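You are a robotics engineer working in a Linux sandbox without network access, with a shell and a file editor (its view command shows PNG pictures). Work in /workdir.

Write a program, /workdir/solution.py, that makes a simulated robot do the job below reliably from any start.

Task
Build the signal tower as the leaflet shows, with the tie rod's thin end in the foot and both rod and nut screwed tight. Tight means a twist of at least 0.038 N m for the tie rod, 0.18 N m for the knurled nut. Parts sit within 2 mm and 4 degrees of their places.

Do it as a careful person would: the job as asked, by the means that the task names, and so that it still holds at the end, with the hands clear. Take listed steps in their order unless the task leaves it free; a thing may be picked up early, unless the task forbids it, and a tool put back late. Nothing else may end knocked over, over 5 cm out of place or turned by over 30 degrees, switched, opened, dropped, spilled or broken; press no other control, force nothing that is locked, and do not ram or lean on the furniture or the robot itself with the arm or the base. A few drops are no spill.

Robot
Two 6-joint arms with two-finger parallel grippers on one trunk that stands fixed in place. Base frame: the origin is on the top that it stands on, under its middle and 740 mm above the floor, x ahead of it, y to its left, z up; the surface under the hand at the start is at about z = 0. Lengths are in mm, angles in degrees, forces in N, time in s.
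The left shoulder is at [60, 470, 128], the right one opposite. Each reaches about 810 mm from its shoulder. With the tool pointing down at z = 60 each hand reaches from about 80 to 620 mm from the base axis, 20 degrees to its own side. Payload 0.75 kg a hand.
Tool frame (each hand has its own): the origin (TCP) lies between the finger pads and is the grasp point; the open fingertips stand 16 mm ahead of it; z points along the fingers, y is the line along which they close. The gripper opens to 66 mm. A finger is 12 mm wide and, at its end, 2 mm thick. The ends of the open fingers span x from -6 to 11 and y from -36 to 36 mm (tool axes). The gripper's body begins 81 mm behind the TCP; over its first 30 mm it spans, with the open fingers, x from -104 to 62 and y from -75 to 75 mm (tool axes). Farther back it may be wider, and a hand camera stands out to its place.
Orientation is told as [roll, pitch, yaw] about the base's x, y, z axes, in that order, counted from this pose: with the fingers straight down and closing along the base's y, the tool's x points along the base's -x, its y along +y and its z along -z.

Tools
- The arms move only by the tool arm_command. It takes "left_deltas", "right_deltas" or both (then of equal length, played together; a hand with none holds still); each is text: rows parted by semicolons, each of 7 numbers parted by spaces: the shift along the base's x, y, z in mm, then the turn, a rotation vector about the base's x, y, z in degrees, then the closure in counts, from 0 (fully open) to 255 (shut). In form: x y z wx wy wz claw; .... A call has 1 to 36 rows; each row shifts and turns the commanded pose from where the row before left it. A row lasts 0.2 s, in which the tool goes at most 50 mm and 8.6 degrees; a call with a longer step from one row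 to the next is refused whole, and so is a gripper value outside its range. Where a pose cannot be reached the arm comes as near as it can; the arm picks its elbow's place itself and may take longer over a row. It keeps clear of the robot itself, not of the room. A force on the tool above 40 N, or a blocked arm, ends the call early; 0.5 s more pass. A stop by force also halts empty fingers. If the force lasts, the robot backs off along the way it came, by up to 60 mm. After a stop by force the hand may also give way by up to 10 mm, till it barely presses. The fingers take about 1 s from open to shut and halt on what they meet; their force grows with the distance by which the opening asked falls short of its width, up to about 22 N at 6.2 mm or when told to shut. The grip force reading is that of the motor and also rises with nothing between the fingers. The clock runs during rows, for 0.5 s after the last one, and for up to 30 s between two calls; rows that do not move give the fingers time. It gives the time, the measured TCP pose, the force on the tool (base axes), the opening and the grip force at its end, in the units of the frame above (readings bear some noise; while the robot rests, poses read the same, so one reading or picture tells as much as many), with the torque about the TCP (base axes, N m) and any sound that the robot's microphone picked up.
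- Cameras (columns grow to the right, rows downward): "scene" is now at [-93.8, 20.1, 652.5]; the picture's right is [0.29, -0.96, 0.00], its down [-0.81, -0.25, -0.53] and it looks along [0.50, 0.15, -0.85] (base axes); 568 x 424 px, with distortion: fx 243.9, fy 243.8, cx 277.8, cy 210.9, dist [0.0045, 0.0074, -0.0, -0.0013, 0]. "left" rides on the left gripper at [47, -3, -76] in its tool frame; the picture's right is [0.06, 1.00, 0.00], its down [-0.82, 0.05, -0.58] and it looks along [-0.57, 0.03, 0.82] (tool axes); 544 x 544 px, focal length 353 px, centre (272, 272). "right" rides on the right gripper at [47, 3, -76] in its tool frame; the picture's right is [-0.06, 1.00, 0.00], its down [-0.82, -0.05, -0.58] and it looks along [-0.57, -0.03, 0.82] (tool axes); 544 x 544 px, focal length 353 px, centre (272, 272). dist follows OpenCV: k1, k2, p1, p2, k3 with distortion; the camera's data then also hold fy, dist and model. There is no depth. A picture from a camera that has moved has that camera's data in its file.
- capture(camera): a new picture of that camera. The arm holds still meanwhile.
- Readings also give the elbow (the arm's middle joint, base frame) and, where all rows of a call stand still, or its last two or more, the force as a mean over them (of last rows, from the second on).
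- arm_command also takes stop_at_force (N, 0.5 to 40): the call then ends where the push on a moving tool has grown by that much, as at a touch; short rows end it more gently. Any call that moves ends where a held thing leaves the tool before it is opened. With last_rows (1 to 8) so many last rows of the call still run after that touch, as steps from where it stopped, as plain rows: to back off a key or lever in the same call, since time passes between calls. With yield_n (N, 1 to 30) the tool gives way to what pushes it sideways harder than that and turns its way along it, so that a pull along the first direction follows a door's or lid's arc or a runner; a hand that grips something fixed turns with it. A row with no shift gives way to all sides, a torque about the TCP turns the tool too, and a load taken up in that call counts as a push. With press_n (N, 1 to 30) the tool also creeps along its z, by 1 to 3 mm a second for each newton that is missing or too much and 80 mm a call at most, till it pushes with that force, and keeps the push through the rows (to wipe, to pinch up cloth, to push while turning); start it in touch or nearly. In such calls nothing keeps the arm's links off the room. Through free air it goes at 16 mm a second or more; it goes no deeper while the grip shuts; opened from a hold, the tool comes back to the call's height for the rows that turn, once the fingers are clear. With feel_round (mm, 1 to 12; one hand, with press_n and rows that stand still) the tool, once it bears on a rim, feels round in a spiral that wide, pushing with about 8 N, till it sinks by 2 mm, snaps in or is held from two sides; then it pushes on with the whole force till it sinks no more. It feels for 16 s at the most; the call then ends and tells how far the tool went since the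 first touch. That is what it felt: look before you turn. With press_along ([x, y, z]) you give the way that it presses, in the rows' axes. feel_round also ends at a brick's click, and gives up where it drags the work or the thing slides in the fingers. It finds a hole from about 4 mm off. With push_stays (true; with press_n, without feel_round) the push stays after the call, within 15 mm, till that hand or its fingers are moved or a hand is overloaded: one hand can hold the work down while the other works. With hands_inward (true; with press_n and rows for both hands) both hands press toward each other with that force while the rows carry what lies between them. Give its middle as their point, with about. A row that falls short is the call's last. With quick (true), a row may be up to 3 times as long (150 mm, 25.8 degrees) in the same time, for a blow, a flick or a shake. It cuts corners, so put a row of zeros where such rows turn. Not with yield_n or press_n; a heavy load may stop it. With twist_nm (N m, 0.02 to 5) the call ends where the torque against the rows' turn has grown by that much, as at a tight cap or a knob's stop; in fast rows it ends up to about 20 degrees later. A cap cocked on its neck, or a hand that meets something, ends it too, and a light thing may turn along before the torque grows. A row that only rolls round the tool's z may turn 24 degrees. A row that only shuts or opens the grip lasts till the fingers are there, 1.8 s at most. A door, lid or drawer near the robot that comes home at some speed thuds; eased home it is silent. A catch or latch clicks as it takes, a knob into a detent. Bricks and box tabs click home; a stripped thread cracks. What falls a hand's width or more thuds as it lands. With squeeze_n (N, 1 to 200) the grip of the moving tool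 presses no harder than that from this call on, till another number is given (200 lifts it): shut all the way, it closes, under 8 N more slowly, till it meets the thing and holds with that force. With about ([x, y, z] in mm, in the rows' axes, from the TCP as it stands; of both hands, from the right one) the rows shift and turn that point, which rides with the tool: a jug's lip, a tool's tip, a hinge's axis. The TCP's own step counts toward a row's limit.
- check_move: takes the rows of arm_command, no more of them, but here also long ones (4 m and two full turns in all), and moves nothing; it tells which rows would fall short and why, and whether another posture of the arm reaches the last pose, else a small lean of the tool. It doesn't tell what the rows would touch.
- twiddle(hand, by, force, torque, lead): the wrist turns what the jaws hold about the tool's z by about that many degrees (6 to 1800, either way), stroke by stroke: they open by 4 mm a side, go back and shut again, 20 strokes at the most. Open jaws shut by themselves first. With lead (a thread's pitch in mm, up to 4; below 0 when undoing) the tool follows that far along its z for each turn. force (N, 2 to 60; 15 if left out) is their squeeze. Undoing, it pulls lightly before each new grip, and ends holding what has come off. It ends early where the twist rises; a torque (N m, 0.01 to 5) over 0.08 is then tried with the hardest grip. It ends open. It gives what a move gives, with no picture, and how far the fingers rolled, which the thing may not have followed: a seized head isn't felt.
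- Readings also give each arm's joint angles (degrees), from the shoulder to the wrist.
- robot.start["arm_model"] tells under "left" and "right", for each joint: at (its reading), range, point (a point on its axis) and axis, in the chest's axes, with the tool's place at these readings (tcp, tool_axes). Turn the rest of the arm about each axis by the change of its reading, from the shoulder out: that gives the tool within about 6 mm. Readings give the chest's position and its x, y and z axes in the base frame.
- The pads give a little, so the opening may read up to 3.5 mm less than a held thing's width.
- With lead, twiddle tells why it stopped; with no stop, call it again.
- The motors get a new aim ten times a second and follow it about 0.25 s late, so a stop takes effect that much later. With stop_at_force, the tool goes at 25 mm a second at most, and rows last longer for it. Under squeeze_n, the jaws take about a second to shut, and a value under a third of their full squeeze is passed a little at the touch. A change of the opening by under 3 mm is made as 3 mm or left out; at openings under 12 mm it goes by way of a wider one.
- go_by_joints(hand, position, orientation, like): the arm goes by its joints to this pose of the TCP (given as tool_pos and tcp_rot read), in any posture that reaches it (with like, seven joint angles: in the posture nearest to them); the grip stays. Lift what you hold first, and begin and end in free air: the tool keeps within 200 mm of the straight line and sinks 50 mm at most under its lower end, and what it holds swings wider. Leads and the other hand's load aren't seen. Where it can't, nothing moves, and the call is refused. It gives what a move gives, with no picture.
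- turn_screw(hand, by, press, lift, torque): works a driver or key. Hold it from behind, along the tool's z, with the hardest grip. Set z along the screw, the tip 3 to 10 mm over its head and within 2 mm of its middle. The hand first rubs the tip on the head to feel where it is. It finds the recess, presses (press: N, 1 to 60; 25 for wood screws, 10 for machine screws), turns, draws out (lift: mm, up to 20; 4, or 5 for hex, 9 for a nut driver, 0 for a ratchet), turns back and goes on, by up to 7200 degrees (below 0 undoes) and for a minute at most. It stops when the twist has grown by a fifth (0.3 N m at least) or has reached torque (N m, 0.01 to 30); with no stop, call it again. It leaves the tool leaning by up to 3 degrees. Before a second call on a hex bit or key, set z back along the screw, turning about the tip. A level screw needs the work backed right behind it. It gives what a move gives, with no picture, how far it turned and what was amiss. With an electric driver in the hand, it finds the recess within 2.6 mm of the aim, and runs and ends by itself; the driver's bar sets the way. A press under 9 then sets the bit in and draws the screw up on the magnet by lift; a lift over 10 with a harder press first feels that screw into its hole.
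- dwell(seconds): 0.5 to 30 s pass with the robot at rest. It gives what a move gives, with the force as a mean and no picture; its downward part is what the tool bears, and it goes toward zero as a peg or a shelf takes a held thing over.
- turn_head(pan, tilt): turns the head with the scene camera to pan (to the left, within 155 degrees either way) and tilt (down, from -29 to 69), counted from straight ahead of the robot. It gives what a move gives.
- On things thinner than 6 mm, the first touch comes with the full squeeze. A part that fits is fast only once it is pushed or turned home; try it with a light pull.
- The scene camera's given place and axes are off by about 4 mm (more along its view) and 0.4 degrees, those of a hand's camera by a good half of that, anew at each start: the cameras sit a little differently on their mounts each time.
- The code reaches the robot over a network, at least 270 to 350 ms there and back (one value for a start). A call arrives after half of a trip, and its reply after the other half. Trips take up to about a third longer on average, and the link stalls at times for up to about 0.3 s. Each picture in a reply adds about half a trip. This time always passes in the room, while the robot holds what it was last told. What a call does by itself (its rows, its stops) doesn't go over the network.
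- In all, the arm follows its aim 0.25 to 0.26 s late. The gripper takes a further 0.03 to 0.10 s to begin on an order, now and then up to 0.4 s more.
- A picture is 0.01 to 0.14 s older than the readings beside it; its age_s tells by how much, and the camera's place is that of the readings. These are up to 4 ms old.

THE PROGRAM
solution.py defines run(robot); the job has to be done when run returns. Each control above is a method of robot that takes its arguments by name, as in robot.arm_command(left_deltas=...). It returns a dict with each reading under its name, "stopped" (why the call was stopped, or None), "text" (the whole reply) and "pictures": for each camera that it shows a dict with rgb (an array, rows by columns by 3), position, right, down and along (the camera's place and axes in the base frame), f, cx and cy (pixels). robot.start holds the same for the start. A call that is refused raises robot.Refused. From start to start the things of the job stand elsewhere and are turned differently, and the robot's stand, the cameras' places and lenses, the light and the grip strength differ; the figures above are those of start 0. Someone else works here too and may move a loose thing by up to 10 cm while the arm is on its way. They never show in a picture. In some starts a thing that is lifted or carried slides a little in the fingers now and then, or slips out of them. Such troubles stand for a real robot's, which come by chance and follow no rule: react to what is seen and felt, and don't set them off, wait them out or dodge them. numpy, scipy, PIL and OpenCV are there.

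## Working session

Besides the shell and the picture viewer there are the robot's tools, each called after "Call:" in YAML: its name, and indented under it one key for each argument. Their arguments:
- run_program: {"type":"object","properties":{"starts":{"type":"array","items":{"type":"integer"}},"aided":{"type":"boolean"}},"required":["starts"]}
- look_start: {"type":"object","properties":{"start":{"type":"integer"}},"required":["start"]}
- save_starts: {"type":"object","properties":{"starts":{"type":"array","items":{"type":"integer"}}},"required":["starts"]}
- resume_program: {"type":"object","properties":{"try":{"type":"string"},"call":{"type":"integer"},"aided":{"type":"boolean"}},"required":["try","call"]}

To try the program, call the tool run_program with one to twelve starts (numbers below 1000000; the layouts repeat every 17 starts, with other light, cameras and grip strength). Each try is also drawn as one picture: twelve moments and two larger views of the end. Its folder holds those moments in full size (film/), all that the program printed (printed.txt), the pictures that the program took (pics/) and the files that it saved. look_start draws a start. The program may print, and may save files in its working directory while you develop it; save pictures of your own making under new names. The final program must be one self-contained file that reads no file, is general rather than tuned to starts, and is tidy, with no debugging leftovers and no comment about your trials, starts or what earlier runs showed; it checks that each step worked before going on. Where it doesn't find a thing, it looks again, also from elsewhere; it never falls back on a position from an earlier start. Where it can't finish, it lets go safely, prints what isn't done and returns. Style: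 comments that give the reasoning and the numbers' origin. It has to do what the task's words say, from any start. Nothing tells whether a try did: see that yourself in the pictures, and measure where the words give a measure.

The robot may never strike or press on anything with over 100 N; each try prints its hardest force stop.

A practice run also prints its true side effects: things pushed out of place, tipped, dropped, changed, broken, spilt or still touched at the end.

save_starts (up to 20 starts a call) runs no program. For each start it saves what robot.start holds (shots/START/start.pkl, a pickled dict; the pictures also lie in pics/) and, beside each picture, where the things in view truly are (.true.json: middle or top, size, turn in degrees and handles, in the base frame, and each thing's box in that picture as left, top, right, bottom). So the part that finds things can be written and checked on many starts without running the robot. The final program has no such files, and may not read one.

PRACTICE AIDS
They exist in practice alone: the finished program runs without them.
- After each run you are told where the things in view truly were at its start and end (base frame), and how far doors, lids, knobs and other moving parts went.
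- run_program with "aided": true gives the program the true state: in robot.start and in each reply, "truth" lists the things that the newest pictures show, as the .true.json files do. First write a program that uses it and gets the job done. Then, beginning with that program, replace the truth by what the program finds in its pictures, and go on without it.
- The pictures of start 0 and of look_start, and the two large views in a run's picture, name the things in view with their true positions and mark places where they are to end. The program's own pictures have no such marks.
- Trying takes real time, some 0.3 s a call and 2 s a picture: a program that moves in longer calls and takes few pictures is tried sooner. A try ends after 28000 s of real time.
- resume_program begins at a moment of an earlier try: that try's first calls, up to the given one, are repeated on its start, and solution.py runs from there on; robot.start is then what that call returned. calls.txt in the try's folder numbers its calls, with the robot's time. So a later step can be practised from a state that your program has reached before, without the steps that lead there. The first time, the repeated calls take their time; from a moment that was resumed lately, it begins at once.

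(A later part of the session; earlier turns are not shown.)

```bash
cd /workdir; cat src/30_view.py src/35_kit.py
```

```text
# ---------------------------------------------------------------------------------- pictures

def colour_cast(picture):
    """A camera's tint, from the robot's own neutral black: it fills a tenth or more of any picture."""
    pixels = cv2.blur(picture["rgb"], (5, 5)).reshape(-1, 3).astype(float)
    grey = pixels[np.argsort(pixels.sum(1))[len(pixels) // 50:len(pixels) // 8]].mean(0)
    return grey / grey.mean()


def warmth(rgb):
    """Red against blue: about -0.17 on the board's mat, 0 on grey and 0.25 on wood."""
    return (rgb[..., 0] - rgb[..., 2]) / (rgb[..., 0] + rgb[..., 2] + 30)


class View:
    """A picture, freed of its tint, with its camera's pose (columns: right, down, along)."""

    def __init__(self, picture, cast):
        self.raw, self.cast = np.ascontiguousarray(picture["rgb"], np.uint8), cast.astype(np.float32)
        self.focal = np.array([picture["f"], picture.get("fy", picture["f"])])
        self.centre = np.array([picture["cx"], picture["cy"]]) - 0.5
        if "dist" in picture:
            self.raw = cv2.undistort(self.raw, self.lens, np.array(picture["dist"], float))
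        u, _, vt = np.linalg.svd(np.array([picture[k] for k in ("right", "down", "along")], float).T)
        self.pose = shift(np.array(picture["position"], float))
        self.pose[:3, :3] = u @ vt
        # The root evens out the contrast of edges in light and dark places.
        self.image = cv2.GaussianBlur(np.sqrt(self.rgb / 255), (0, 0), 0.8)
        self.free = np.ones(self.raw.shape[:2], np.uint8)

    @property
    def rgb(self):
        return self.raw / self.cast

    @property
    def lens(self):
        return np.array([[self.focal[0], 0, self.centre[0]], [0, self.focal[1], self.centre[1]], [0, 0, 1]])

    def project(self, points, pose=None):
        """Pixels of the points; those behind the camera land far outside the picture."""
        c = apply(inv(self.pose if pose is None else pose), points)
        return np.where(c[..., 2:] > 15, c[..., :2] / np.maximum(c[..., 2:], 15) * self.focal + self.centre, -1e4)

    def on_plane(self, pixels, height):
        rays = np.c_[(pixels - self.centre) / self.focal, np.ones(len(pixels))] @ self.pose[:3, :3].T
        eye = origin(self.pose)
        return eye + rays * ((height - eye[2]) / np.minimum(rays[:, 2], -1e-3))[:, None]

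    def flat(self, image, plane, size, cell):
        """A map of the plane's xy, size mm wide round its origin, filled from an image of this view."""
        count = np.round(np.array(size) / cell).astype(int)
        to_camera = (inv(self.pose) @ plane @ shift(np.r_[-(count - 1) / 2 * cell, 0]))[:3, [0, 1, 3]] * [cell, cell, 1]
        return cv2.warpPerspective(image, self.lens @ to_camera, tuple(count), flags=cv2.INTER_LINEAR | cv2.WARP_INVERSE_MAP)

    def index(self, pixels):
        height, width = self.free.shape
        i = np.clip(np.round(pixels), 0, [width - 1, height - 1]).astype(int)
        return i[..., 1], i[..., 0]

    def sees(self, pixels):
        inside = ((pixels > 4) & (pixels < np.array(self.free.shape[::-1]) - 5)).all(-1)
        return inside & (self.free[self.index(pixels)] > 0)

    def shows(self, points, pose=None):
        """Which points lie near and steep enough below the camera, and 25 mm inside the free picture."""
        ray = origin(self.pose if pose is None else pose)[..., None, :] - points
        margin = cv2.distanceTransform(np.pad(self.free, 1), cv2.DIST_L2, 3)[1:-1, 1:-1][self.index(self.project(points, pose))]
        return (margin * norm(ray) > 25 * self.focal[0]) & (norm(ray) < 420) & (ray[..., 2] > 0.7 * norm(ray))

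    def copy(self):
        """The same picture with a mask of its own."""
        view = copy.copy(self)
        view.free = self.free.copy()
        return view

    def inside(self, points):
        """A mask of the free pixels in the convex hull of the points."""
        mask, pixels = np.zeros_like(self.free), self.project(points)
        pixels = pixels[pixels[:, 0] > -1e4]
        if len(pixels) > 2:
            cv2.fillConvexPoly(mask, cv2.convexHull(np.round(pixels).astype(np.int32)), 1)
        return mask & self.free

    def hide(self, points):
        self.free -= self.inside(points)

    def brightness(self):
        """That of the mat or the table, which fill most of the picture and are about equally bright in blue."""
        return np.percentile(self.rgb[::4, ::4, 2], 75) / 255

    def hsv(self):
        return cv2.split(cv2.cvtColor(self.image ** 2, cv2.COLOR_RGB2HSV))

    def edge_maps(self):
        """For each of eight directions, how clear an edge across it lies at or next to each pixel (0 to 1)."""
        gx, gy = (cv2.Sobel(self.image, -1, *order, scale=1 / 8) for order in ((1, 0), (0, 1)))
        xx, xy, yy = (cv2.GaussianBlur((a * b).sum(2), (0, 0), 0.6) for a, b in ((gx, gx), (gx, gy), (gy, gy)))
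        maps = []
        for c, s, _ in circle(16)[:8].tolist():
            across = c * c * xx + 2 * c * s * xy + s * s * yy
            ahead, behind = (cv2.warpAffine(across, np.array([[1, 0, k * c], [0, 1, k * s]]), across.shape[::-1]) for k in (-1, 1))
            # Only the ridge counts, and only within 27 degrees of the direction.
            ridge = np.sqrt(np.maximum(across - 4 * (xx + yy - across), 0)) * (across >= np.maximum(ahead, behind))
            clear = np.clip((ridge - 0.006) / 0.014, 0, 1)
            maps.append(cv2.GaussianBlur(cv2.dilate(clear, np.ones((3, 3))), (0, 0), 0.7))
        return np.array(maps)

    def slide(self, points, tangents, reach):
        """The shift, up to reach pixels, at which most of the points lie on edges of their direction,
        and that share of them."""
        pixels = self.project(points)
        ahead = self.project(points + 0.1 * tangents) - pixels
        directions = np.round(np.arctan2(-ahead[:, 0], ahead[:, 1]) * 8 / np.pi).astype(int) % 8
        seen = self.sees(pixels)
        votes = np.zeros((2 * reach + 1, 2 * reach + 1), np.float32)
        for k, (u, v) in zip(directions[seen].tolist(), (np.round(pixels[seen]).astype(int) - reach).tolist()):
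            window = self.edge_maps[k, max(v, 0):v + 2 * reach + 1, max(u, 0):u + 2 * reach + 1]
            votes[max(-v, 0):, max(-u, 0):][:window.shape[0], :window.shape[1]] += window
        return np.array(np.unravel_index(votes.argmax(), votes.shape))[::-1] - reach, votes.max() / (seen.sum() + 10)

    def snap(self, points, tangents, reach, kind="edge"):
        """Look across each point, up to reach pixels off, for any "edge", a thin bright "line", or
        the blue mat on the tangent's left with "wood" or something "dark" on its right.

        Returns which points are in sight, which found one, and their pixels and normals.
        """
        pixels = self.project(points)
        ahead = unit(self.project(points + 0.1 * tangents) - pixels)
        normals = ahead[:, ::-1] * [1, -1]
        t = np.arange(-reach - 2, reach + 2.01, 0.5)
        samples = pixels[:, None] + t[:, None] * normals[:, None]
        profile = sum(cv2.remap(self.image, (samples + k * ahead[:, None]).astype(np.float32), None, cv2.INTER_CUBIC,
                                borderMode=cv2.BORDER_REPLICATE) for k in (-1, 0, 1)) / 3
        slope = profile[:, 5:-3] - profile[:, 3:-5]
        curve = strength = norm(slope)
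        if kind == "line":
            light = profile.sum(2)
            curve = light[:, 4:-4]
            strength = (curve - np.maximum(light[:, :-8], light[:, 8:])) * 0.75
        elif kind != "edge":
            beside, mat = profile[:, :-8], profile[:, 8:]
            if kind == "wood":
                right_kind = (beside[..., 0] > beside[..., 1]) & (beside[..., 1] > beside[..., 2] + 0.01)
            else:
                right_kind = beside[..., 2] < 0.9 * mat[..., 2]
            strength = np.where(right_kind & (mat[..., 2] > mat[..., 0] + 0.02), strength * 0.6, 0)
        t = t[4:-4]
        peaks = np.zeros_like(curve)
        peaks[:, 1:-1] = np.where((curve[:, 1:-1] >= curve[:, :-2]) & (curve[:, 1:-1] > curve[:, 2:]), strength[:, 1:-1], 0)
        # Of the clear peaks the nearest wins; 0.012 is about three times the pictures' grain.
        k = np.clip((np.clip(peaks, 0, 0.05) ** 0.7 * np.exp(-(t / reach) ** 2)).argmax(1), 1, len(t) - 2)
        rows = np.arange(len(k))
        a, b, c = curve[rows, k - 1], curve[rows, k], curve[rows, k + 1]
        off = t[k] + 0.5 * np.clip((a - c) / (2 * (a - 2 * b + c) - 1e-9), -1, 1)
        seen = self.sees(pixels)
        return seen, seen & (peaks[rows, k] > 0.012), pixels + normals * off[:, None], normals


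def descend(distances, x, prior, scale, rounds=3):
    """Robust Gauss-Newton on pixel distances, with prior as the information about x = 0.

    Returns x, the distances left and the information that they hold.
    """
    for _ in range(rounds):
        r, J = jacobian(distances, x)
        weight = 1 / (1 + (r / scale) ** 2) ** 2
        H = J.T @ (J * weight[:, None])
        x = x - np.linalg.solve(H + prior, J.T @ (weight * r) + prior @ x)
    return x, distances(x), H


class Shape:
    """A turned part: its sections as (radius, height) corners, the circular edges that show well,
    and the cylinders (radius, from, to) whose outline shows. Heights count from its underside."""

    def __init__(self, sections, rings, walls):
        self.sections = [np.array(section, float) for section in sections]
        self.rings, self.walls = rings, walls
        self.radius, self.height = np.vstack(self.sections).max(0)
        solid = np.zeros((int(self.height * 4) + 18, int(self.radius * 4) + 10), np.uint8)     # 0.25 mm cells
        for section in self.sections:
            cv2.fillPoly(solid, [np.round((section + [0, 2]) * 4).astype(np.int32)], 1)
        self.solid = cv2.erode(solid, np.ones((5, 5), np.uint8)) > 0

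    @staticmethod
    def stack(parts):
        """One shape from several on a common axis, given as (shape, height of its underside)."""
        return Shape([section + [0, z] for shape, z in parts for section in shape.sections],
                     [(r, h + z) for shape, z in parts for r, h in shape.rings],
                     [(r, low + z, high + z) for shape, z in parts for r, low, high in shape.walls])

    def middle(self, pose):
        return origin(pose) + axis_of(pose) * self.height / 2

    def hull(self, pose, margin=0.0):
        return cylinder_hull(pose, self.radius + margin, -margin, self.height + margin)

    def outline(self, pose):
        """Points whose hull is the tightest round the part."""
        return apply(pose, np.vstack([circle(24) * r + Z * z for r, z in np.vstack(self.sections)]))

    def edges(self, pose, view, spacing=4.0):
        """Points about spacing pixels apart on the edges that the view can see, with their tangents."""
        eye = apply(inv(pose), origin(view.pose)[None])[0]
        step = spacing * norm(eye - Z * self.height / 2) / view.focal[0]
        points, tangents = [], []
        for r, z in self.rings:
            a = np.linspace(0, 2 * np.pi, int(np.clip(2 * np.pi * r / step, 10, 100)), endpoint=False)
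            points.append(np.c_[r * np.cos(a), r * np.sin(a), z + 0 * a])
            tangents.append(np.c_[-np.sin(a), np.cos(a), 0 * a])
        out = np.hypot(eye[0], eye[1])
        for r, low, high in self.walls:
            if out > 1.3 * r:
                z = np.linspace(low, high, int(np.clip((high - low) * out / norm(eye) / step, 1, 60)) + 2)[1:-1]
                for a in np.arctan2(eye[1], eye[0]) + np.arccos(r / out) * np.array([-1, 1]):
                    points.append(np.c_[r * np.cos(a) + 0 * z, r * np.sin(a) + 0 * z, z])
                    tangents.append(np.tile(Z, (len(z), 1)))
        points, tangents = np.vstack(points), np.vstack(tangents)
        rays = points[:, None] + unit(eye - points)[:, None] * np.r_[1:8:0.7, 8:np.hypot(2 * self.radius, self.height):2.5][:, None]
        r = np.minimum(np.hypot(rays[..., 0], rays[..., 1]) * 4 + 0.5, self.solid.shape[1] - 1).astype(int)
        z = np.clip((rays[..., 2] + 2) * 4 + 0.5, 0, self.solid.shape[0] - 1).astype(int)
        visible = ~self.solid[z, r].any(1)
        return apply(pose, points[visible]), tangents[visible] @ pose[:3, :3].T


def fit_shape(shape, pose, views, spread, reaches=(6, 3, 2)):
    """Move a shape until its edges lie on those in the views.

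    spread tells how far off the pose may be: mm along its x, y and z, then degrees of lean.
    Returns the pose and its score: the share of its visible edges that the pictures bear out.
    """
    pivot = pose @ shift(Z * shape.height / 2)
    prior = np.diag(np.r_[spread[:3], spread[3], spread[3]] ** -2.0)

    def moved(x):
        return pivot @ twist(np.r_[x, 0]) @ shift(-Z * shape.height / 2)

    x = np.zeros(5)
    for reach in reaches:
        matches, in_sight = [], 0
        for view in views:
            points, tangents = shape.edges(moved(x), view)
            if len(points):
                seen, found, pixels, normals = view.snap(points, tangents, reach)
                matches.append((view, apply(inv(moved(x)), points[found]), pixels[found], normals[found]))
                in_sight += seen.sum()
        if sum(len(m[1]) for m in matches) < 12:
            return pose, 0.0

        def distances(x):
            return np.concatenate([((v.project(apply(moved(x), p)) - at) * n).sum(1) for v, p, at, n in matches])

        x, r, _ = descend(distances, x, prior, max(reach / 3, 0.6))
    return moved(x), (np.abs(r) < 0.8).sum() / in_sight


def best_of(fits):
    return max(fits, key=lambda fit: fit[1])


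def locate(shape, poses, view, reach, spread, tries=3):
    """Try a shape in each of the poses, slid level by up to reach mm, and fit the most promising.

    Returns their poses and scores.
    """
    trials = []
    for pose in poses:
        middle = shape.middle(pose)
        scale = view.focal[0] / norm(middle - origin(view.pose))
        offset, share = view.slide(*shape.edges(pose, view, 5), int(reach * scale) + 1)
        trials.append((share, shift(view.on_plane(view.project(middle[None]) + offset, middle[2])[0] - middle) @ pose))
    trials.sort(key=lambda trial: -trial[0])
    return [fit_shape(shape, pose, [view], spread, (3, 2, 2)) for _, pose in trials[:tries]]


# ---------------------------------------------------------------------------------- the kit

# All sizes of the kit are measured in hand-camera pictures taken from many sides.
BOARD_TOP = 9.0
BOARD_HALF = np.array([140.0, 320.0])           # the wood; its short side runs along the board's x
MAT_HALF = np.array([134.0, 314.05])            # the blue mat on it
LINE_HALF = np.array([128.85, 308.8])           # the thin white line on the mat
SLOT = np.array([106.0, -178.0, 25.0])          # the middle of a rod that lies in the board's two wooden rests
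RESTS_AT = [SLOT * [1, 1, 0] + Y * y for y in (52, -76)]
# The leaflet's corners, with 60 mm to spare on either side: it stands loose behind the board.
LEAFLET = np.array([(x, y, z) for x, z in ((172, 0), (275, 265), (370, 0)) for y in (-270, 270)], float)
WALL = 385.0                                    # the table ends at a wall this far behind the board's middle

FOOT = Shape([[(0, 0), (57.8, 0), (57.8, 14.6), (14, 17.6), (14, 33.5), (25, 33.5), (25.1, 54), (22, 54), (21.1, 52.8),
               (21.1, 47.6), (4.2, 47.6), (3, 46.5), (3, 35), (0, 35)]],
             [(57.82, 2), (57.84, 14.6), (25.1, 54), (21.1, 52.8), (21.07, 47.6), (3, 46.5), (25, 33.5)], [(25.05, 34, 53)])
TIER = Shape([[(7, 0), (20, 0), (20.5, 6), (25, 6), (25, 33), (22, 33), (21, 32), (21, 27), (4.35, 27), (4.35, 3)]],
             [(25, 33), (20.96, 32), (16.85, 27.3), (7.3, 27.1), (4.35, 26.7), (25, 6.2), (20, 0)], [(25, 7, 32)])
BUZZER = Shape(TIER.sections, [(24.9, 33), (20.9, 32.1), (20.9, 27.2), (4.3, 26.75), (24.9, 6.2), (20, 0)], [(24.9, 7, 32)])
COVER = Shape([[(7, 0), (20, 0), (20.5, 5.7), (25, 5.7), (25.1, 15), (21, 19), (4.35, 19), (4.35, 3)]],
              [(21, 19), (25.1, 15), (25, 5.7), (4.1, 19), (20, 0)], [(25.05, 6, 15)])
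NUT = Shape([[(4.2, 0), (8.5, 0), (8.5, 5), (12.6, 5), (12.6, 16), (4.2, 16)]],
            [(12.6, 16), (4.15, 16), (12.55, 5.2), (8.5, 0), (4.2, 0)], [(12.6, 6, 15), (8.5, 0.5, 4.5)])
ROD = Shape([[(0, 0), (1.7, 0), (2.85, 1.3), (2.85, 9), (4, 9), (4, 186.7), (3.8, 203.2), (3.1, 204), (0, 204)]],
            [(2.85, 1.3), (4, 9), (3.9, 186.7), (3.75, 203.2)], [(4, 10, 186), (2.85, 2, 8), (3.8, 188, 202)])

# The leaflet's order, and where each part's underside ends up above the foot's: the rod's shoulder
# comes down on the floor of the foot's recess, and each tier adds 27 mm.
SHAPES = {"rod": ROD, "buzzer": BUZZER, "white": TIER, "blue": TIER, "green": TIER, "orange": TIER, "red": TIER,
          "cover": COVER, "nut": NUT}
SEATS = dict(zip(SHAPES, [38.6, 48, 75, 102, 129, 156, 183, 210.3, 229.3]))
HOLE = 47.6                                     # height of the floor in which the foot's thread begins
ROD_TOP = SEATS["rod"] + ROD.height
THREAD = 6.0                                    # both threads run down by six turns of 1 mm


def rectangle(half, height, step):
    """Points round a rectangle, and the outward normal at each."""
    points, normals = [], []
    for k in (0, 1):
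        t = np.arange(-half[1 - k] + step, half[1 - k] - step / 2, step)
        for out in np.eye(3)[k] * np.array([[-1], [1]]):
            points.append(out * half[k] + t[:, None] * np.eye(3)[1 - k] + Z * height)
            normals.append(np.tile(out, (len(t), 1)))
    return np.vstack(points), np.vstack(normals)


def foot_outline(foot, eye):
    """Points where the foot's base borders on the mat as seen from the eye, and normals that lead off the mat."""
    out = circle(60)
    facing = out @ (eye - origin(foot)) > FOOT.radius
    return origin(foot) + out * FOOT.radius + Z * np.where(facing, 2, 14.6)[:, None], -out


def border_score(view, tones, poses, points, normals, width):
    """How well the mat ends at the points, for each of several camera poses."""
    on, off = (view.project(points + k * width * normals, poses) for k in (-1, 1))
    step = np.clip(tones[view.index(off)] - tones[view.index(on)], -0.12, 0.12) / 0.12
    return ((step - 0.3) * (view.sees(on) & view.sees(off))).sum(-1)


def find_board(view):
    """The poses of the board and of the foot on it in a scene picture, good to a few millimetres."""
    tones = warmth(cv2.GaussianBlur(view.rgb, (0, 0), 1.5))

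    def search(pose, points, normals, spans, width):
        grid = np.meshgrid(*[np.arange(-span, span + 1e-6, step) for span, step in spans])
        poses = pose @ shift(np.stack([grid[0].ravel(), grid[1].ravel(), 0 * grid[0].ravel()], 1)) @ turn(2, grid[2].ravel())
        scores = border_score(view, tones, inv(poses) @ view.pose, points, normals, width)
        return poses[scores.argmax()], scores.max() / len(points)

    border = rectangle(MAT_HALF, BOARD_TOP, 25)
    board, _ = search(shift([280, 0, 0]), *border, [(200, 20), (240, 20), (24, 4)], 20)
    board, board_score = search(board, *border, [(24, 4), (24, 4), (4, 1)], 10)
    board, _ = search(board, *rectangle(MAT_HALF, BOARD_TOP, 8), [(4, 1), (4, 1), (1, 0.2)], 3)
    foot = board @ shift(Z * BOARD_TOP)
    foot, foot_score = search(foot, *foot_outline(np.eye(4), origin(inv(foot) @ view.pose)), [(84, 6), (264, 6), (0, 1)], 12)
    foot, _ = search(foot, *foot_outline(np.eye(4), origin(inv(foot) @ view.pose)), [(8, 1), (8, 1), (0, 1)], 5)
    return board, foot, min(board_score, foot_score)


def register(view, covariance, board, foot, rng):
    """Measure a hand camera's pose from the board's lines and, if given, the foot.

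    view.pose and covariance tell what to expect. Returns the pose and its information matrix, or
    None where the picture shows too little of them.
    """
    expected, prior = view.pose, inv(covariance * 4)
    eye = origin(expected)

    def steep(points, normals):
        """Those points of the board that are seen from 30 degrees above it or more."""
        points, normals = apply(board, points), normals @ board[:3, :3].T
        keep = unit(eye - points)[:, 2] > 0.5
        return points[keep], normals[keep]

    borders = {"wood": steep(*rectangle(MAT_HALF, BOARD_TOP - 0.2, 6))}
    if foot is not None:
        borders["dark"] = foot_outline(foot, eye)
    points, normals = (np.concatenate(part)[::2] for part in zip(*borders.values()))
    borders["line"] = steep(*rectangle(LINE_HALF, BOARD_TOP, 6))
    if view.sees(view.project(points)).sum() < 10:
        return None

    # Far off, the mat's colour leads the way: draw poses, keep the best and draw closer round them.
    x, spread = np.zeros(6), covariance * 2
    doubt = np.sqrt(np.trace(covariance[3:, 3:])) * 4.5 + np.sqrt(np.trace(covariance[:3, :3]))      # mm on the board
    tones = warmth(cv2.GaussianBlur(view.rgb, (0, 0), 1.5))
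    for width in (w for w in (24, 16, 10, 6, 4, 3) if w < 1.5 * doubt):
        draws = rng.multivariate_normal(x, spread, 1000)
        scores = border_score(view, tones, expected @ twist(draws), points, normals, width)
        best = draws[np.argsort(np.einsum("ni,ij,nj->n", draws, prior, draws) - scores)[:40]]
        x, spread = best.mean(0), 1.5 * np.cov(best.T) + 0.03 * spread

    # The white line and the foot's rings have neighbours a few pixels off, so they come in last.
    trial = copy.copy(view)
    for reach in (14, 8, 5, 3, 2, 2):
        trial.pose = expected @ twist(x)
        matches = []
        for kind, (points, outward) in borders.items():
            if len(points) and kind != ("line" if reach > 3 else "dark"):
                seen, found, pixels, normals = trial.snap(points, np.cross(Z, outward), reach, kind)
                # A true stretch of edge lies about equally far off at neighbouring points.
                off = ((pixels - trial.project(points)) * normals).sum(1)
                alike = sum(np.roll(found, k) & (np.abs(np.roll(off, k) - off) < 0.5 + reach / 10) for k in (-2, -1, 1, 2))
                matches.append((points, seen, found & (alike >= 2), pixels, normals))
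        if foot is not None and reach <= 3:
            points, tangents = FOOT.edges(foot, trial, 6)
            matches.append((points, *trial.snap(points, tangents, reach)))
        points, seen, found, pixels, normals = (np.concatenate(m) for m in zip(*matches))
        points, pixels, normals = points[found], pixels[found], normals[found]
        x, r, H = descend(lambda x: ((view.project(points, expected @ twist(x)) - pixels) * normals).sum(1),
                          x, prior, max(reach / 2.5, 0.7))
    good = (np.abs(r) < 0.7).sum()
    if good < max(40, 0.45 * seen.sum(), 0.8 * found.sum()):
        return None
    return expected @ twist(x), H
```

```bash
cd /workdir; cat src/37_find.py src/40_room.py
```

```text
# ---------------------------------------------------------------------------------- finding the parts

Part = collections.namedtuple("Part", "shape pose")

# How a part can rest, as (lean, number of headings): level, on the board's edge, on its side, upside down.
RESTS = [(0, 1), (17, 6), (33, 10), (90, 60), (163, 6), (180, 1)]
# Hue, its tolerance and the least saturation; wood has the nut's hue and the mat the blue tier's, but paler.
COLOURS = {"red": (357, 13, 0.45), "orange": (23, 10, 0.58), "green": (138, 25, 0.35), "blue": (222, 14, 0.5), "nut": (45, 12, 0.5)}
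# The coloured parts come first: their white insides would pass for a white part.
SEARCH_ORDER = [*COLOURS, "buzzer", "white", "cover", "rod"]
LOOKALIKES = {"white": "cover", "cover": "white"}
LEAST_SUPPORT = 0.16                            # for the rod in a view; the lettering on the mat gets almost as much
# The work top within the arms' reach as a map of 2 mm cells, at about the parts' mid height.
GRID = np.stack(np.meshgrid(np.arange(-60, 560, 2.0), np.arange(-520, 520, 2.0), [22.0]), -1)[:, :, 0]


def off_board(board, points):
    """How far the points lie outside the board's edge; < 0 on the board."""
    return (np.abs(apply(inv(board), points)[..., :2]) - BOARD_HALF).max(-1)


def floor(board, points):
    """The height of what lies under the points: the board or the table."""
    return np.where(off_board(board, points) < 0, BOARD_TOP, 0.0)


def colour_mask(view, name):
    """The free pixels that have the named part's colour."""
    hue, saturation, value = view.hsv
    if name in COLOURS:
        middle, tolerance, least = COLOURS[name]
        mask = (np.abs(wrap(hue - middle)) < tolerance) & (saturation > least)
    else:
        mask = (saturation < 0.2) & ((value < 0.62 * view.brightness) == (name == "buzzer"))
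    return mask.astype(np.float32) * view.free


def has_colour(view, name, pose):
    """Whether the named part's colour shows at this pose; a coloured tier may be mostly white from above."""
    inside = view.inside(SHAPES[name].hull(pose, -2))
    return (colour_mask(view, name) * inside).sum() > (0.22 if name in COLOURS else 0.65) * inside.sum() + 20


def likely_spots(view, names):
    """A few (name, likelihood, point) where these parts may lie: the colour is right, and edges run all ways."""
    pixels = view.project(GRID).astype(np.float32)
    free = view.sees(pixels)
    if not free.any():
        return
    x, y, width, height = cv2.boundingRect(free.astype(np.uint8))
    grid, pixels, free = (m[y:y + height, x:x + width] for m in (GRID, pixels, free))
    image, shown = cv2.remap(view.image, pixels, None, cv2.INTER_LINEAR), view.shows(grid)
    gx, gy = (cv2.Sobel(image, -1, *order, scale=1 / 8) for order in ((1, 0), (0, 1)))
    tensor = np.stack([(a * b).sum(2) for a, b in ((gx, gx), (gx, gy), (gy, gy))], -1)
    strength = tensor[..., 0] + tensor[..., 2]
    tensor *= (free * strength / (strength ** 2 + 0.02 ** 4))[..., None]    # all edges over the grain count alike
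    for name in names:
        sigma = SHAPES[name].radius / 3.5
        xx, xy, yy = cv2.split(cv2.GaussianBlur(tensor, (0, 0), sigma))
        colour = cv2.GaussianBlur(cv2.remap(colour_mask(view, name), pixels, None, cv2.INTER_LINEAR), (0, 0), sigma)
        likelihood = (xx + yy - np.hypot(xx - yy, 2 * xy)) * np.minimum(colour, 0.7) * shown
        for _ in range(3):
            row, column = np.unravel_index(likelihood.argmax(), likelihood.shape)
            if likelihood[row, column] > 0.1:
                yield name, likelihood[row, column], grid[row, column]
            cv2.circle(likelihood, (int(column), int(row)), int(3 * sigma), 0, -1)


def merit(view, name, pose, score):
    """How well a fit agrees with a picture: its score, how much of the edges at its place are its
    own, and how little of its colour lies beside it."""
    shape, own = SHAPES[name], np.zeros_like(view.free)
    own[view.index(view.project(shape.edges(pose, view, 2)[0]))] = 1
    own = cv2.dilate(own, cv2.getStructuringElement(cv2.MORPH_ELLIPSE, (7, 7)))
    edges = view.edge_maps.max(0) * view.inside(shape.hull(pose, 1))
    colour = colour_mask(view, name) * view.inside(shape.hull(pose, 6)) * (name in COLOURS)
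    stray = (colour * (1 - view.inside(shape.outline(pose)))).sum() / (colour.sum() + 1)
    return score + 0.8 * (edges * own).sum() / (edges.sum() + 1) - stray


def best_rest(name, view, point, board, earlier):
    """Try each way of resting near the point; returns the merit, score and pose of the best.

    earlier, a view or None, is asked as well: from two sides a lean or a flip shows best.
    """
    fits, shape, ground = [], SHAPES[name], floor(board, point[None])[0]
    for lean, count in RESTS:
        c, s = np.abs([np.cos(np.radians(lean)), np.sin(np.radians(lean))])
        middle = view.on_plane(view.project(point[None]), ground * (1 - s * c) + shape.radius * s * 0.9 + shape.height / 2 * c)[0]
        poses = shift(middle) @ turn(2, np.arange(count) * 360 / count) @ turn(1, lean) @ shift(-Z * shape.height / 2)
        for pose, score in locate(shape, poses, view, 1.1 * shape.radius, [3, 3, 3, 6], 2 + count // 12):
            merits = [merit(view, name, pose, score)]
            if earlier:
                merits.append(merit(earlier, name, *fit_shape(shape, pose, [earlier], [1.5, 1.5, 1.5, 1.5], (4, 2, 2))))
            # A part leans only where its middle overhangs the board's edge, and is seldom not upright.
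            lean = angle(axis_of(pose), Z)
            odd = 0.22 * (6 < lean % 90 < 84 and off_board(board, shape.middle(pose)[None])[0] < -6) + 0.04 * (lean > 60)
            fits.append((np.mean(merits) - odd, score, pose))
    return max(fits, key=lambda fit: fit[0])


def recognise(name, view, point, board, earlier=None):
    """The pose and score of the named part if it lies near the point; the score is 0 for its lookalike."""
    own, score, pose = best_rest(name, view, point, board, earlier)
    if score > 0.4 and name in LOOKALIKES and best_rest(LOOKALIKES[name], view, point, board, earlier)[0] > own:
        score = 0.0
    return pose, score


def find_rod_top(view, expected):
    """The middle of the standing rod's end face, an even disc 3 mm in radius, up to 2.5 mm from the expected pose."""
    image = view.flat(view.image, expected, (13, 13), 0.1)
    slope = np.sqrt(sum((cv2.Sobel(image, -1, *order, scale=1 / 8) ** 2).sum(2) for order in ((1, 0), (0, 1))))
    radius = np.hypot(*np.mgrid[-40:41, -40:41]) / 10
    rim, face = np.abs(radius - 3) < 0.2, radius < 2.5
    template = (rim / rim.sum() - 1.5 * face / face.sum()).astype(np.float32)
    # The face may be lighter or darker than its chamfer, so all slopes over the grain count alike.
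    votes = cv2.matchTemplate(slope / (slope + 0.003), template, cv2.TM_CCORR)
    return apply(expected, np.r_[(np.array(cv2.minMaxLoc(votes)[3]) - (len(votes) - 1) / 2) / 10, 0][None])[0]


class RodView:
    """A view in which the loose rod is sought. Edges do not serve for it: its highlights are sharper than its outline."""

    def __init__(self, view, board):
        self.view, self.eye = view, origin(view.pose)
        rgb = cv2.GaussianBlur(view.rgb, (0, 0), 0.7)
        pixels = np.indices(view.free.shape)[::-1].reshape(2, -1).T
        outside = off_board(board, view.on_plane(pixels, BOARD_TOP)).reshape(view.free.shape)
        # The table's own edges, which would pass for a rod, lie more than 200 mm from the board.
        self.mat, self.table = (outside < -8) & (view.free > 0), (outside > 14) & (outside < 200)
        # Steel is grey on the mat, and darker or lighter than the table round it.
        tones, light = warmth(rgb), np.clip(rgb[..., 1], 0, 255).astype(np.uint8)
        on_mat = (tones - np.median(tones[self.mat])) / 0.1 - 0.2 if self.mat.any() else 0
        on_table = np.abs(np.log((light + 10.0) / (cv2.medianBlur(light, 51) + 10.0))) / 0.3 - 0.2
        steel = np.clip(on_mat * self.mat + on_table * self.table, 0, 1) * (tones < 0.08)
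        # What is hidden counts as half steel, so that a sliver of a finger next to its mask makes no rod.
        self.steel = np.where(view.free, steel, 0.5).astype(np.float32)

    def match(self, plane, headings, size, cell):
        """Lay the rod's outline on a map of the plane; returns the best match and the pose of the rod's middle, x along it."""
        x, y = np.meshgrid(np.arange(-108, 108.1, cell), np.arange(-10, 10.1, cell))
        corners = ROD.sections[0][1:-1]
        radius = np.interp(x + ROD.height / 2, corners[:, 1], corners[:, 0], left=-cell, right=-cell)
        body = np.clip((radius - np.abs(y)) / cell + 0.5, 0, 1)
        template = ((body * 1.7 - 0.7) / body.sum()).astype(np.float32)
        matches = []
        for frame in plane @ turn(2, headings):
            votes = cv2.matchTemplate(self.view.flat(self.steel, frame, size, cell), template, cv2.TM_CCORR)
            _, best, _, at = cv2.minMaxLoc(votes)
            matches.append((best, frame @ shift(np.r_[(np.array(at) - (np.array(votes.shape[::-1]) - 1) / 2) * cell, 0])))
        return max(matches, key=lambda match: match[0])

    def match_near(self, ends):
        """The best match close to a rod with these ends, the thin one first."""
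        way, plane = unit(ends[1] - ends[0]), shift(ends.mean(0))
        side = unit(np.cross(self.eye - ends[0], way))
        plane[:3, :3] = np.c_[way, side, np.cross(way, side)]
        return self.match(plane, np.arange(-2, 2.1, 0.25), (232, 30), 0.5)

    def line(self):
        """Two pixels on the line in the picture that looks most like the rod."""
        table = shift(self.view.on_plane(self.view.centre[None], 15)[0])
        return self.view.project(apply(self.match(table, np.arange(0, 180, 2.5), (620, 440), 2)[1], np.array([-60 * X, 60 * X])))

    def support(self, ends):
        """How well the view bears out a rod between each pair of ends: 0.55 in full view, 0 if it is hidden, -0.2 if not there."""
        marks = np.r_[-7, -4.5, -2, 2, 4.5, np.linspace(7, ROD.height - 7, 30), ROD.height + np.array([-4.5, -2, 2, 4.5, 7])]
        way = unit(ends[:, 1] - ends[:, 0])[:, None]
        points = ends[:, :1] + marks[:, None] * way
        pixels = self.view.project(points)
        step, at = self.view.project(points + unit(np.cross(way, self.eye - points))) - pixels, self.view.index(pixels)
        a, b, c, d = (self.steel[self.view.index(pixels + mm * step)] for mm in (-6, -2.7, 2.7, 6))
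        # A stripe should show, and none beyond the ends; on the grey table its absence counts less.
        stripe = np.maximum((b + c) / 2 - np.maximum(a, d), 0) - 0.3 * self.mat[at] - 0.08 * self.table[at]
        return (stripe * self.view.sees(pixels)) @ np.sign(marks * (ROD.height - marks)) / len(marks)

    def thin_end_lead(self, ends):
        """How much better the rod matches with its thin end at the first of the ends; 0 unless both show over the mat."""
        beyond = self.view.project(ends + 6 * unit(ends - ends[::-1]))
        if not (self.view.sees(beyond) & self.mat[self.view.index(beyond)]).all():
            return 0.0
        return self.match_near(ends)[0] - self.match_near(ends[::-1])[0]


def rod_ends(middles, ways):
    return middles[..., None, :] + unit(ways)[..., None, :] * np.array([[-0.5], [0.5]]) * ROD.height


def rod_pose(ends):
    """The pose of a rod with its thin end at the first of the ends; its y is level."""
    way = ends[1] - ends[0]
    return shift(ends[0]) @ turn(2, np.degrees(np.arctan2(way[1], way[0]))) @ turn(1, angle(way, Z))


def place_rod(views, board, rng):
    """The ends of the loose rod that agree best with all the views, and each view's support for them.

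    Out of its rests it may lean on anything, so both ends are tried at all heights along each view's line.
    """
    def worth(ends):
        points = np.linspace(ends[:, 0], ends[:, 1], 3, axis=1)
        air = points[..., 2] - ROD.radius - floor(board, points)
        # It does not sink in; and where the views leave its height open, it lies low.
        return sum(view.support(ends) for view in views) + np.minimum(air.min(1), 0) / 20 - air.mean(1) / 1500

    draws = []
    for view in views:
        a, b = (view.view.on_plane(np.tile(pixel, (2000, 1)), 4 + 80 * rng.uniform(size=2000) ** 2) for pixel in view.line)
        draws.append(rod_ends((a + b) / 2 + unit(b - a) * rng.uniform(-90, 90, (2000, 1)), b - a))
    ends = np.vstack(draws)
    for spread in (4, 3, 2, 1.5, 1, 1, 0.7, 0.5):           # keep the best and draw closer round them
        best = np.repeat(ends[np.argsort(-worth(ends))[:30]], 25, 0)
        a, b = np.moveaxis(best + rng.normal(size=best.shape) * rng.uniform(0, spread, (len(best), 1, 1)) * [1, 1, 2], 1, 0)
        ends = rod_ends((a + b) / 2 + unit(b - a) * rng.normal(0, 3 * spread, (len(a), 1)), b - a)
    ends = ends[worth(ends).argmax()]
    # An end that seems to hover by a millimetre or two lies on what is under it.
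    lying = floor(board, ends) + ROD.radius
    ends[:, 2] = np.where(ends[:, 2] < lying + 2.5, lying, ends[:, 2])
    return ends, np.array([view.support(ends[None])[0] for view in views])


# ---------------------------------------------------------------------------------- free space

def finger_corners(gap, side):
    """Corners of one finger's sections from tip to root, in the tool frame: (sections, 4, 3)."""
    #            z  x from  x to  thickness
    sections = [(18, -3, 8, 3), (8, -6, 11, 6), (-3, -8, 12, 9), (-16, -14, 17, 13), (-30, -21, 23, 18),
                (-45, -29, 29, 23), (-62, -30, 30, 30), (-78, -30, 30, 36)]
    return np.array([[(x, side * (gap / 2 + y), z) for x in (low, high) for y in (0, thick)]
                     for z, low, high, thick in sections], float)


def hand_balls(gap):
    """Balls (x, y, z, radius) that cover the hand, in the tool frame."""
    fingers = np.vstack([finger_corners(gap, side).reshape(-1, 3) for side in (-1, 1)])
    rail = [(x, y, -93, 13) for x in (-12, 12) for y in np.linspace(-64, 64, 7)]
    camera = [(50, y, z, 8) for y in (-6, 6) for z in (-80, -90)] + [(34, 0, -92, 12)]
    bracket = [(x, y, z, 12) for y in (-11, 11) for x, z in ((-88, -106), (-93, -118), (-65, -104), (-40, -102))]
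    motor = [(0, 0, z, 36) for z in (-125, -160, -200)]
    return np.vstack([np.c_[fingers, np.zeros(len(fingers))], rail, camera, bracket, motor])


def shape_balls(shape, pose):
    """Balls that cover a shape's outside."""
    if shape is ROD:
        points, radius = np.linspace(4, ROD.height - 4, 20)[:, None] * Z, ROD.radius
    else:
        a, radius = np.arange(10) * np.pi / 5, 2.0
        ring = np.c_[np.cos(a), np.sin(a), 0 * a] * (shape.radius - radius)
        points = np.r_[ring + Z * radius, ring + Z * (shape.height - radius)]
    return np.c_[apply(pose, points), np.full(len(points), radius)]


def arm_balls(arm, q, gap, load=None):
    """Centres and radii of the balls that cover an arm and its load at joint angles q."""
    elbow, _, tool = arm.links(q)
    balls = hand_balls(gap) if load is None else np.r_[hand_balls(gap), load]
    forearm = apply(elbow, np.linspace(0, 250, 6)[:, None] * Z)
    upper = origin(arm.nominal_base) + (origin(elbow) - origin(arm.nominal_base))[..., None, :] * np.array([[0.5], [0.75]])
    return np.concatenate([apply(tool, balls[:, :3]), forearm, upper], -2), np.r_[balls[:, 3], [42] * 8]


def behind(points, eyes, pose, radius, height):
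    """For each eye, which of the points an upright cylinder hides, or comes within 20 mm of hiding."""
    ray, foot = eyes[:, None] - points, origin(pose) - points
    share = (ray[..., :2] * foot[:, :2]).sum(-1) / ((ray[..., :2] ** 2).sum(-1) + 1e-9)
    share = np.clip(share, 0, np.clip((foot[:, 2] + height) / ray[..., 2], 0, 1))
    return norm((ray * share[..., None] - foot)[..., :2]) < radius + 20


TOWER = ("base", "stack", "mast")               # the cylinders that stand for the tower in a Room


class Room:
    """What the arms must keep off: upright and lying cylinders by name, the table, the leaflet and the wall."""

    def __init__(self):
        self.board = None
        # The head's post rises from a foot at the base's origin.
        self.things = {"post foot": (np.eye(4), 62, 0, 70), "post": (along(np.zeros(3), [-0.1, 0, 1]), 32, 0, 700)}

    def put(self, name, shape, pose):
        self.things[name] = (pose, shape.radius, 0, shape.height)

    def distance(self, points, ignore=()):
        d = np.full(points.shape[:-1], np.inf)
        if "floor" not in ignore:
            d = points[..., 2] - floor(self.board, points)
        # The leaflet stands at least 15 mm behind the board; it is 420 mm wide and 265 mm high and
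        # leans back by 25 degrees or more. It may stand off the middle, so room beside it counts less.
        x, y, z = np.moveaxis(apply(inv(self.board), points), -1, 0)
        front = (BOARD_HALF[0] + 15 - x) * np.cos(np.radians(25)) + z * np.sin(np.radians(25))
        d = np.minimum(d, np.maximum(front, np.maximum((np.abs(y) - 215) * 0.5, z - 270)))
        d = np.minimum(d, WALL - 25 - x)                    # seen only from afar, so with 25 mm to spare
        for name, (pose, radius, low, high) in self.things.items():
            if name not in ignore:
                p = apply(inv(pose), points)
                out, off = np.hypot(p[..., 0], p[..., 1]) - radius, np.maximum(low - p[..., 2], p[..., 2] - high)
                d = np.minimum(d, np.hypot(np.maximum(out, 0), np.maximum(off, 0)) + np.minimum(np.maximum(out, off), 0))
        return d


def comfort(q):
    """Degrees to the nearest joint limit or singular posture; < 0 out of reach.

    The singular ones are the stretched elbow, the straight wrist and the wrist over the shoulder.
    """
    wrist_out = origin(chain(q * [0, 1, 1, 0, 0, 0])[1])[..., 0]
    singular = np.minimum(np.minimum(q[..., 2] - 14, q[..., 4] - 10), (wrist_out - 70) / 4)
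    return np.nan_to_num(np.minimum(np.minimum(q - JOINT_MIN, JOINT_MAX - q).min(-1), singular), nan=-99)


JOINT_SWEEP = np.array([1, 1, 1, 0.5, 0.5, 0.3])        # the wrist's joints sweep less room than the others


def joint_line(a, b, step=2.0):
    return np.linspace(a, b, int(np.abs((b - a) * JOINT_SWEEP).max() / step) + 2)


def find_route(start, goal, clearance, rng):
    """The corners of a short way from start to goal whose straight legs stay clear, or None.

    It tries up to two corners, drawn at random round the two ends.
    """
    ends = np.array([start, goal])
    room_at_ends, least_comfort = clearance(ends), min(2, comfort(ends).min() - 1)

    def free(a, b):
        """Whether the leg keeps 22 mm off everything, or less near an end that is itself closer."""
        qs = joint_line(a, b)
        need = np.minimum(22, (room_at_ends - 1.5 + norm((qs[:, None] - ends) * JOINT_SWEEP)).min(1))
        return (comfort(qs) > least_comfort).all() and (clearance(qs) >= need).all()

    def cost(route):
        legs = norm(np.diff(route, axis=0) * JOINT_SWEEP)
        return legs.sum() + 10 * (legs > 0).sum()           # a halt takes as long as some 10 degrees

    if free(start, goal):
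        return [goal]
    for spread in (15, 25, 35):
        draws = ends[:, None] + rng.normal(size=(2, 80, 6)) * rng.uniform(3, spread, (2, 80, 1)) * [1, 1, 1, 1, 1, 0]
        outs, ins = ([end] + [q for q in near if free(end, q)] for end, near in zip(ends, draws))
        for route in sorted(([start, a, b, goal] for a in outs for b in ins), key=cost)[:400]:
            if free(route[1], route[2]):
                return [b for a, b in zip(route, route[1:]) if (a != b).any()]
    return None
```

```bash
cd /workdir; cat src/50_robot.py
```

```text
# ---------------------------------------------------------------------------------- moving and looking

# Points whose hull hides what a finger hides in its own camera's picture; y counts from its pad.
FINGER_OUTLINE = np.array([(9, 0, 18), (-3, 0, 18), (-12, -1, -60), (-13, -1, -74), (26, -1, -40), (26, 45, -55), (-13, 45, -74)])


def tool_pose(point, heading, lean):
    """The tool at a point, leaning from straight down: its camera on top for lean > 0, below for
    lean < 0. The hand's back lies toward the heading for lean > 0. Arguments may be arrays."""
    return shift(point) @ turn(2, heading) @ turn(1, lean) @ POINTING_DOWN


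def claw_for(gap):
    return int(round(255 * (1 - gap / 66)))


class Workplace:
    """The robot with what it knows about itself and about the room."""

    def __init__(self, robot):
        self.robot = robot
        # What is worth another try; a picture that gives a fit nothing to work on ends in a ValueError.
        self.mishaps = (Failed, robot.Refused, ValueError)
        self.rng = np.random.default_rng(0)
        self.arms = [Arm("left"), Arm("right")]
        self.room = Room()
        self.landmark = None                # the foot, as long as nothing has touched it
        self.hint = None                    # where to look first for a part that is missing
        self.bumps = 0                      # how often an arm has met something in what was taken for free air
        self.casts = {camera: colour_cast(picture) for camera, picture in robot.start["pictures"].items()}
        self.read(robot.start)
        self.open_views = {arm: self.hand_view(arm, robot.start["pictures"][arm.name]) for arm in self.arms}

    def read(self, reply):
        self.reply = reply
        for arm in self.arms:
            T = shift(np.array(reply[arm.name + "_tool_pos"], float))
            T[:3, :3] = Rotation.from_euler("xyz", reply[arm.name + "_tcp_rot"], degrees=True).as_matrix()
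            arm.q = arm.read_joints(T @ POINTING_DOWN)
            arm.gap = reply[arm.name + "_finger_gap"]
        return reply

    def other(self, arm):
        return self.arms[arm is self.arms[0]]

    # ---- free space

    def clearance(self, arm, qs, gap=None, ignore=(), above=-np.inf):
        """The least distance of the arm from anything else, for each posture: with its load, or empty at a gap.

        With above, all up to that height counts as taken: a part may lie where it was not seen.
        """
        load = shape_balls(*arm.load) if arm.load and gap is None else None
        centres, radii = arm_balls(arm, qs, gap or arm.gap, load)
        least = (np.minimum(self.room.distance(centres, ignore), centres[..., 2] - above) - radii).min(-1)
        if "arm" not in ignore:
            other = self.other(arm)
            theirs, their_radii = arm_balls(other, other.q, other.gap, other.load and shape_balls(*other.load))
            for k in np.flatnonzero(cdist(centres[:, -9], theirs).min(1) < 450):
                least[k] = min(least[k], (cdist(centres[k], theirs) - radii[:, None] - their_radii).min())
        # The arm's own base is a block about 110 mm in radius, up to a little over the shoulder.
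        own = centres[..., :-8, :] - origin(arm.nominal_base)
        return np.minimum(least, (np.maximum(norm(own[..., :2]) - 110, own[..., 2] - 40) - radii[:-8]).min(-1))

    def rate(self, arm, paths, gap, ignore=()):
        """The worth of each path of tool poses (paths, steps, 4, 4) for an open hand; -inf where it cannot be gone."""
        qs = arm.joints(paths)
        ease, worth = comfort(qs).min(1), np.full(len(paths), -np.inf)
        fit = (ease > 3) & (np.abs(np.diff(qs, axis=1)).max((1, 2)) < 60)
        if fit.any():
            qs = qs[fit]
            room = self.clearance(arm, qs, gap, ("arm", "floor", *ignore)).min(1)
            centres, radii = arm_balls(arm, qs, gap)
            height = (centres[..., 2] - radii - floor(self.room.board, centres)).min((1, 2))
            way = norm((qs[:, 0] - arm.q) * JOINT_SWEEP)
            value = np.minimum(ease[fit], 25) + 2 * np.minimum(room, 18) + 3 * np.minimum(height, 4) - way / 12
            worth[fit] = np.where((room > 2.5) & (height > 0), value, -np.inf)
        return worth

    # ---- motion

    def command_joints(self, arm, q):
        """Set the commanded pose outright, so that it is known again; q must be near and in free air."""
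        T = arm.resting(q)
        rpy = Rotation.from_matrix((T @ inv(POINTING_DOWN))[:3, :3]).as_euler("xyz", degrees=True)
        like = np.insert(q * [-arm.side, 1, 1, -arm.side, 1, -arm.side], 2, 0)     # the left arm counts three joints backward
        self.read(self.robot.go_by_joints(hand=arm.name, position=origin(T).tolist(), orientation=rpy.tolist(), like=like.tolist()))
        arm.command, arm.command_known = T, True

    def send(self, arm, poses, claw=None, **options):
        """Command nominal poses, a row each, and then the claw; returns why the robot stopped early, or None."""
        step = untwist(inv(arm.command) @ poses[0])
        lead_in = between(arm.command, poses[0], int(max(norm(step[:3]) / 45, norm(step[3:]) / 8)) + 1)[1:-1]
        steps = [(T, arm.claw) for T in [*lead_in, *poses]] + ([] if claw is None else [(poses[-1], claw)])
        for first in range(0, len(steps), 36):
            rows = []
            for T, arm.claw in steps[first:first + 36]:
                row = np.r_[origin(T) - origin(arm.command), untwist(T @ inv(arm.command))[3:]]
                rows.append(" ".join(f"{v:.4f}" for v in row) + f" {arm.claw}")
                arm.command = T
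            reply = self.read(self.robot.arm_command(**{arm.name + "_deltas": ";".join(rows)}, **options))
            if reply["stopped"]:
                # A stop leaves the command somewhere in the dead band round the pose reached.
                arm.command, arm.command_known = arm.resting(arm.q), False
            if arm.load and arm.gap < 1.4 * arm.load.shape.radius - 3:      # the pads give by some 3 mm
                arm.load, self.hint = None, origin(arm.tool())
                raise Slipped("the part slipped out of the fingers")
            if reply["stopped"]:
                return reply["stopped"]
        return None

    def follow(self, arm, qs, pace=40.0, **options):
        """Move through a dense line of postures at up to pace mm a row, easing in and out.

        Each joint is commanded ahead by its sag and by its dead band in the way it is going.
        """
        tools = chain(qs)[2]
        steps = untwist(inv(tools[:-1]) @ tools[1:])
        # Rows may turn by 8.6 degrees; a margin is left for the lead that is added below.
        cost = np.maximum(norm(steps[:, :3]) / pace, np.maximum(norm(steps[:, 3:]), np.abs(np.diff(qs, axis=0)).max(1)) / 7)
        travelled = np.r_[0, np.cumsum(cost + 1e-6)]
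        speeds = np.ones(int(travelled[-1] - 0.8) + 3 if travelled[-1] > 0.8 else 2)
        speeds[[0, -1]] = 0.4
        marks = np.r_[0, np.cumsum(speeds)] / speeds.sum() * travelled[-1]
        qs = np.stack([np.interp(marks, travelled, column) for column in qs.T], 1)
        sag, band = sag_and_friction(qs)
        # A joint at rest keeps its lead; one that rests with more than the usual lead needs that much.
        lead, aims = arm.read_joints(arm.command) - arm.q + sag[0], []
        for k in range(1, len(qs)):
            way = np.sign(qs[k] - qs[k - 1]) * (np.abs(qs[k] - qs[k - 1]) > 0.005)
            needed = np.clip(way * lead, band[k], band[k] + 0.6) if np.abs(qs[k] - qs[0]).max() < 8 else band[k]
            lead = np.where(way == 0, lead, way * needed)
            aims.append(qs[k] - sag[k] + lead)
        return self.send(arm, arm.nominal_base @ chain(np.array(aims))[2], **options)

    def travel(self, arm, q):
        """Go to a posture through free air.

        Over a long way the robot's command drifts from the sum of the rows, so it is set anew at the end.
        """
        if np.isnan(q).any():
            raise Failed(f"the {arm.name} arm does not reach")
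        if not arm.command_known:
            self.command_joints(arm, arm.q)
        route = find_route(arm.q, q, lambda qs: self.clearance(arm, qs, above=45), self.rng)
        if route is None:
            raise Failed(f"no free way for the {arm.name} arm")
        for corner in route:
            stop = self.follow(arm, joint_line(arm.q, corner, 1.0))
            if stop:
                self.bumps += 1
                raise Failed(f"the {arm.name} arm was stopped on its way: {stop}")
        self.command_joints(arm, q)

    def straight(self, arm, T, pace=20.0, **options):
        """Move the tool straight to T; returns why it stopped early, or None."""
        qs = arm.joints(between(arm.tool(), T, 30))
        if np.isnan(qs).any():
            raise Failed(f"the {arm.name} arm does not reach")
        return self.follow(arm, qs, pace, **options)

    def settle(self, arm, point, target, tolerance, height_tolerance=1.5, tries=8):
        """Bring a point of the tool frame to the target, by the three big joints alone.

        The wrist's joints stick and then jump by half a degree, so they are left at rest; so is
        any big joint that need not move.
        """
        def place(q):
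            return apply(arm.tool(np.r_[q, arm.q[3:]]), point[None])[0]

        for _ in range(tries):
            now, J = jacobian(place, arm.q[:3])
            error = target - now
            trace("   settle", error)  # dev
            if norm(error[:2]) < tolerance and abs(error[2]) < height_tolerance:
                return
            scale = 1 / np.array([tolerance, tolerance, height_tolerance])
            options = []
            for used in ([0], [1], [2], [0, 1], [0, 2], [1, 2], [0, 1, 2]):
                step = np.zeros(6)
                step[used] = np.linalg.lstsq(J[:, used] * scale[:, None], error * scale, rcond=None)[0]
                # A joint that moves comes to rest some 0.08 degrees off.
                cost = (((error - J @ step[:3]) * scale) ** 2).sum() + ((0.08 * J[:, used] * scale[:, None]) ** 2).sum()
                options.append((cost, step))
            self.follow(arm, np.array([arm.q, arm.q + min(options, key=lambda o: o[0])[1]]), 10)

    def grip(self, arm, gap):
        """Open the fingers to a gap, or shut them with gap 0; returns the opening reached."""
        if claw_for(gap) != arm.claw:
            self.send(arm, [arm.resting(arm.q)], claw_for(gap))
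        return arm.gap

    def park(self, arm):
        """Fold the arm up at its own side, out of the cameras' and the other arm's way."""
        q = np.array([-5 * arm.side, -25, 115, 0, 70, np.clip(arm.q[5], -120, 120)])
        if np.abs(q - arm.q).max() > 5:
            self.travel(arm, q)

    # ---- pictures

    def hand_view(self, arm, picture):
        """A hand camera's view, placed by the arm's model, with the fingers left out."""
        view = View(picture, self.casts[arm.name])
        view.q = arm.q
        view.pose = arm.camera(view.q, arm.errors)
        for side in (-1, 1):
            view.hide(apply(arm.tool(view.q), (FINGER_OUTLINE + Y * arm.gap / 2) * [1, side, 1]))
        view.free = cv2.erode(view.free, np.ones((7, 7), np.uint8))
        return view

    def look(self, arm):
        """A picture of the hand's camera; where it shows the board, it also refines the arm's model."""
        self.read(self.robot.dwell(seconds=0.5))            # the joints creep on for a moment after a move
        view = self.hand_view(arm, self.robot.capture(camera=arm.name)["pictures"][arm.name])
        other = self.other(arm)
        centres, radii = arm_balls(other, other.q, other.gap)
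        for group in (slice(0, -8), slice(-9, -2)):          # its hand, its forearm
            view.hide((centres[group, None] + (radii[group, None, None] + 8) * np.r_[np.eye(3), -np.eye(3)]).reshape(-1, 3))
        background = view.copy()
        for name, (pose, radius, low, high) in self.room.things.items():
            if self.landmark is None or name not in TOWER:
                background.hide(cylinder_hull(pose, radius + 2, low, high))
        if arm.load:
            background.hide(arm.load.shape.hull(arm.tool() @ arm.load.pose, 3))
        sighting = register(background, arm.expect_camera(view.q)[1], self.room.board, self.landmark, self.rng)
        view.registered = sighting is not None
        if view.registered:
            arm.learn(view.q, *sighting)
            view.pose = arm.camera(view.q, arm.errors)
        return view

    def viewpoints(self, arm, targets, near, far, slant):
        """Free postures whose camera looks at one of the targets from within slant degrees of straight above."""
        count, draw = len(targets), self.rng.uniform
        cameras = (shift(targets) @ turn(2, draw(0, 360, count)) @ turn(1, 180 - slant * draw(0, 1, count) ** 0.5)
                   @ turn(2, draw(0, 360, count)) @ shift(-Z * draw(near, far, (count, 1))))
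        qs = arm.joints(cameras @ inv(arm.seat()))
        qs = qs[comfort(qs) > 6]
        return qs[self.clearance(arm, qs, above=45) > 30]

    def watch(self, points, weights, near=240, far=340, slant=30, side=np.zeros(3)):
        """Take the hand-camera picture that shows the most of the weighted points for the least travel, best from a given side."""
        options = []
        for arm in self.arms:
            if not arm.load:
                qs = self.viewpoints(arm, self.rng.choice(points, 500, p=weights / weights.sum()), near, far, slant)
                cameras = arm.camera(qs, arm.errors)
                shown = self.open_views[arm].shows(points, cameras)
                for pose, radius, _, high in (self.room.things[name] for name in ("post", *TOWER) if name in self.room.things):
                    shown &= ~behind(points, origin(cameras), pose, radius, high)
                worth = shown @ weights / weights.sum() * (1 - norm((qs - arm.q) * JOINT_SWEEP) / 600)
                worth *= 1 + np.minimum(unit(origin(cameras) - points.mean(0)) @ side, 0.3)
                options += [(w, arm, q) for w, q in zip(worth, qs)]
        if not options:
            raise Failed("no hand is free to look")
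        _, arm, q = max(options, key=lambda option: option[0])
        self.park(self.other(arm))
        self.grip(arm, 66)
        self.travel(arm, q)
        return self.look(arm)
```

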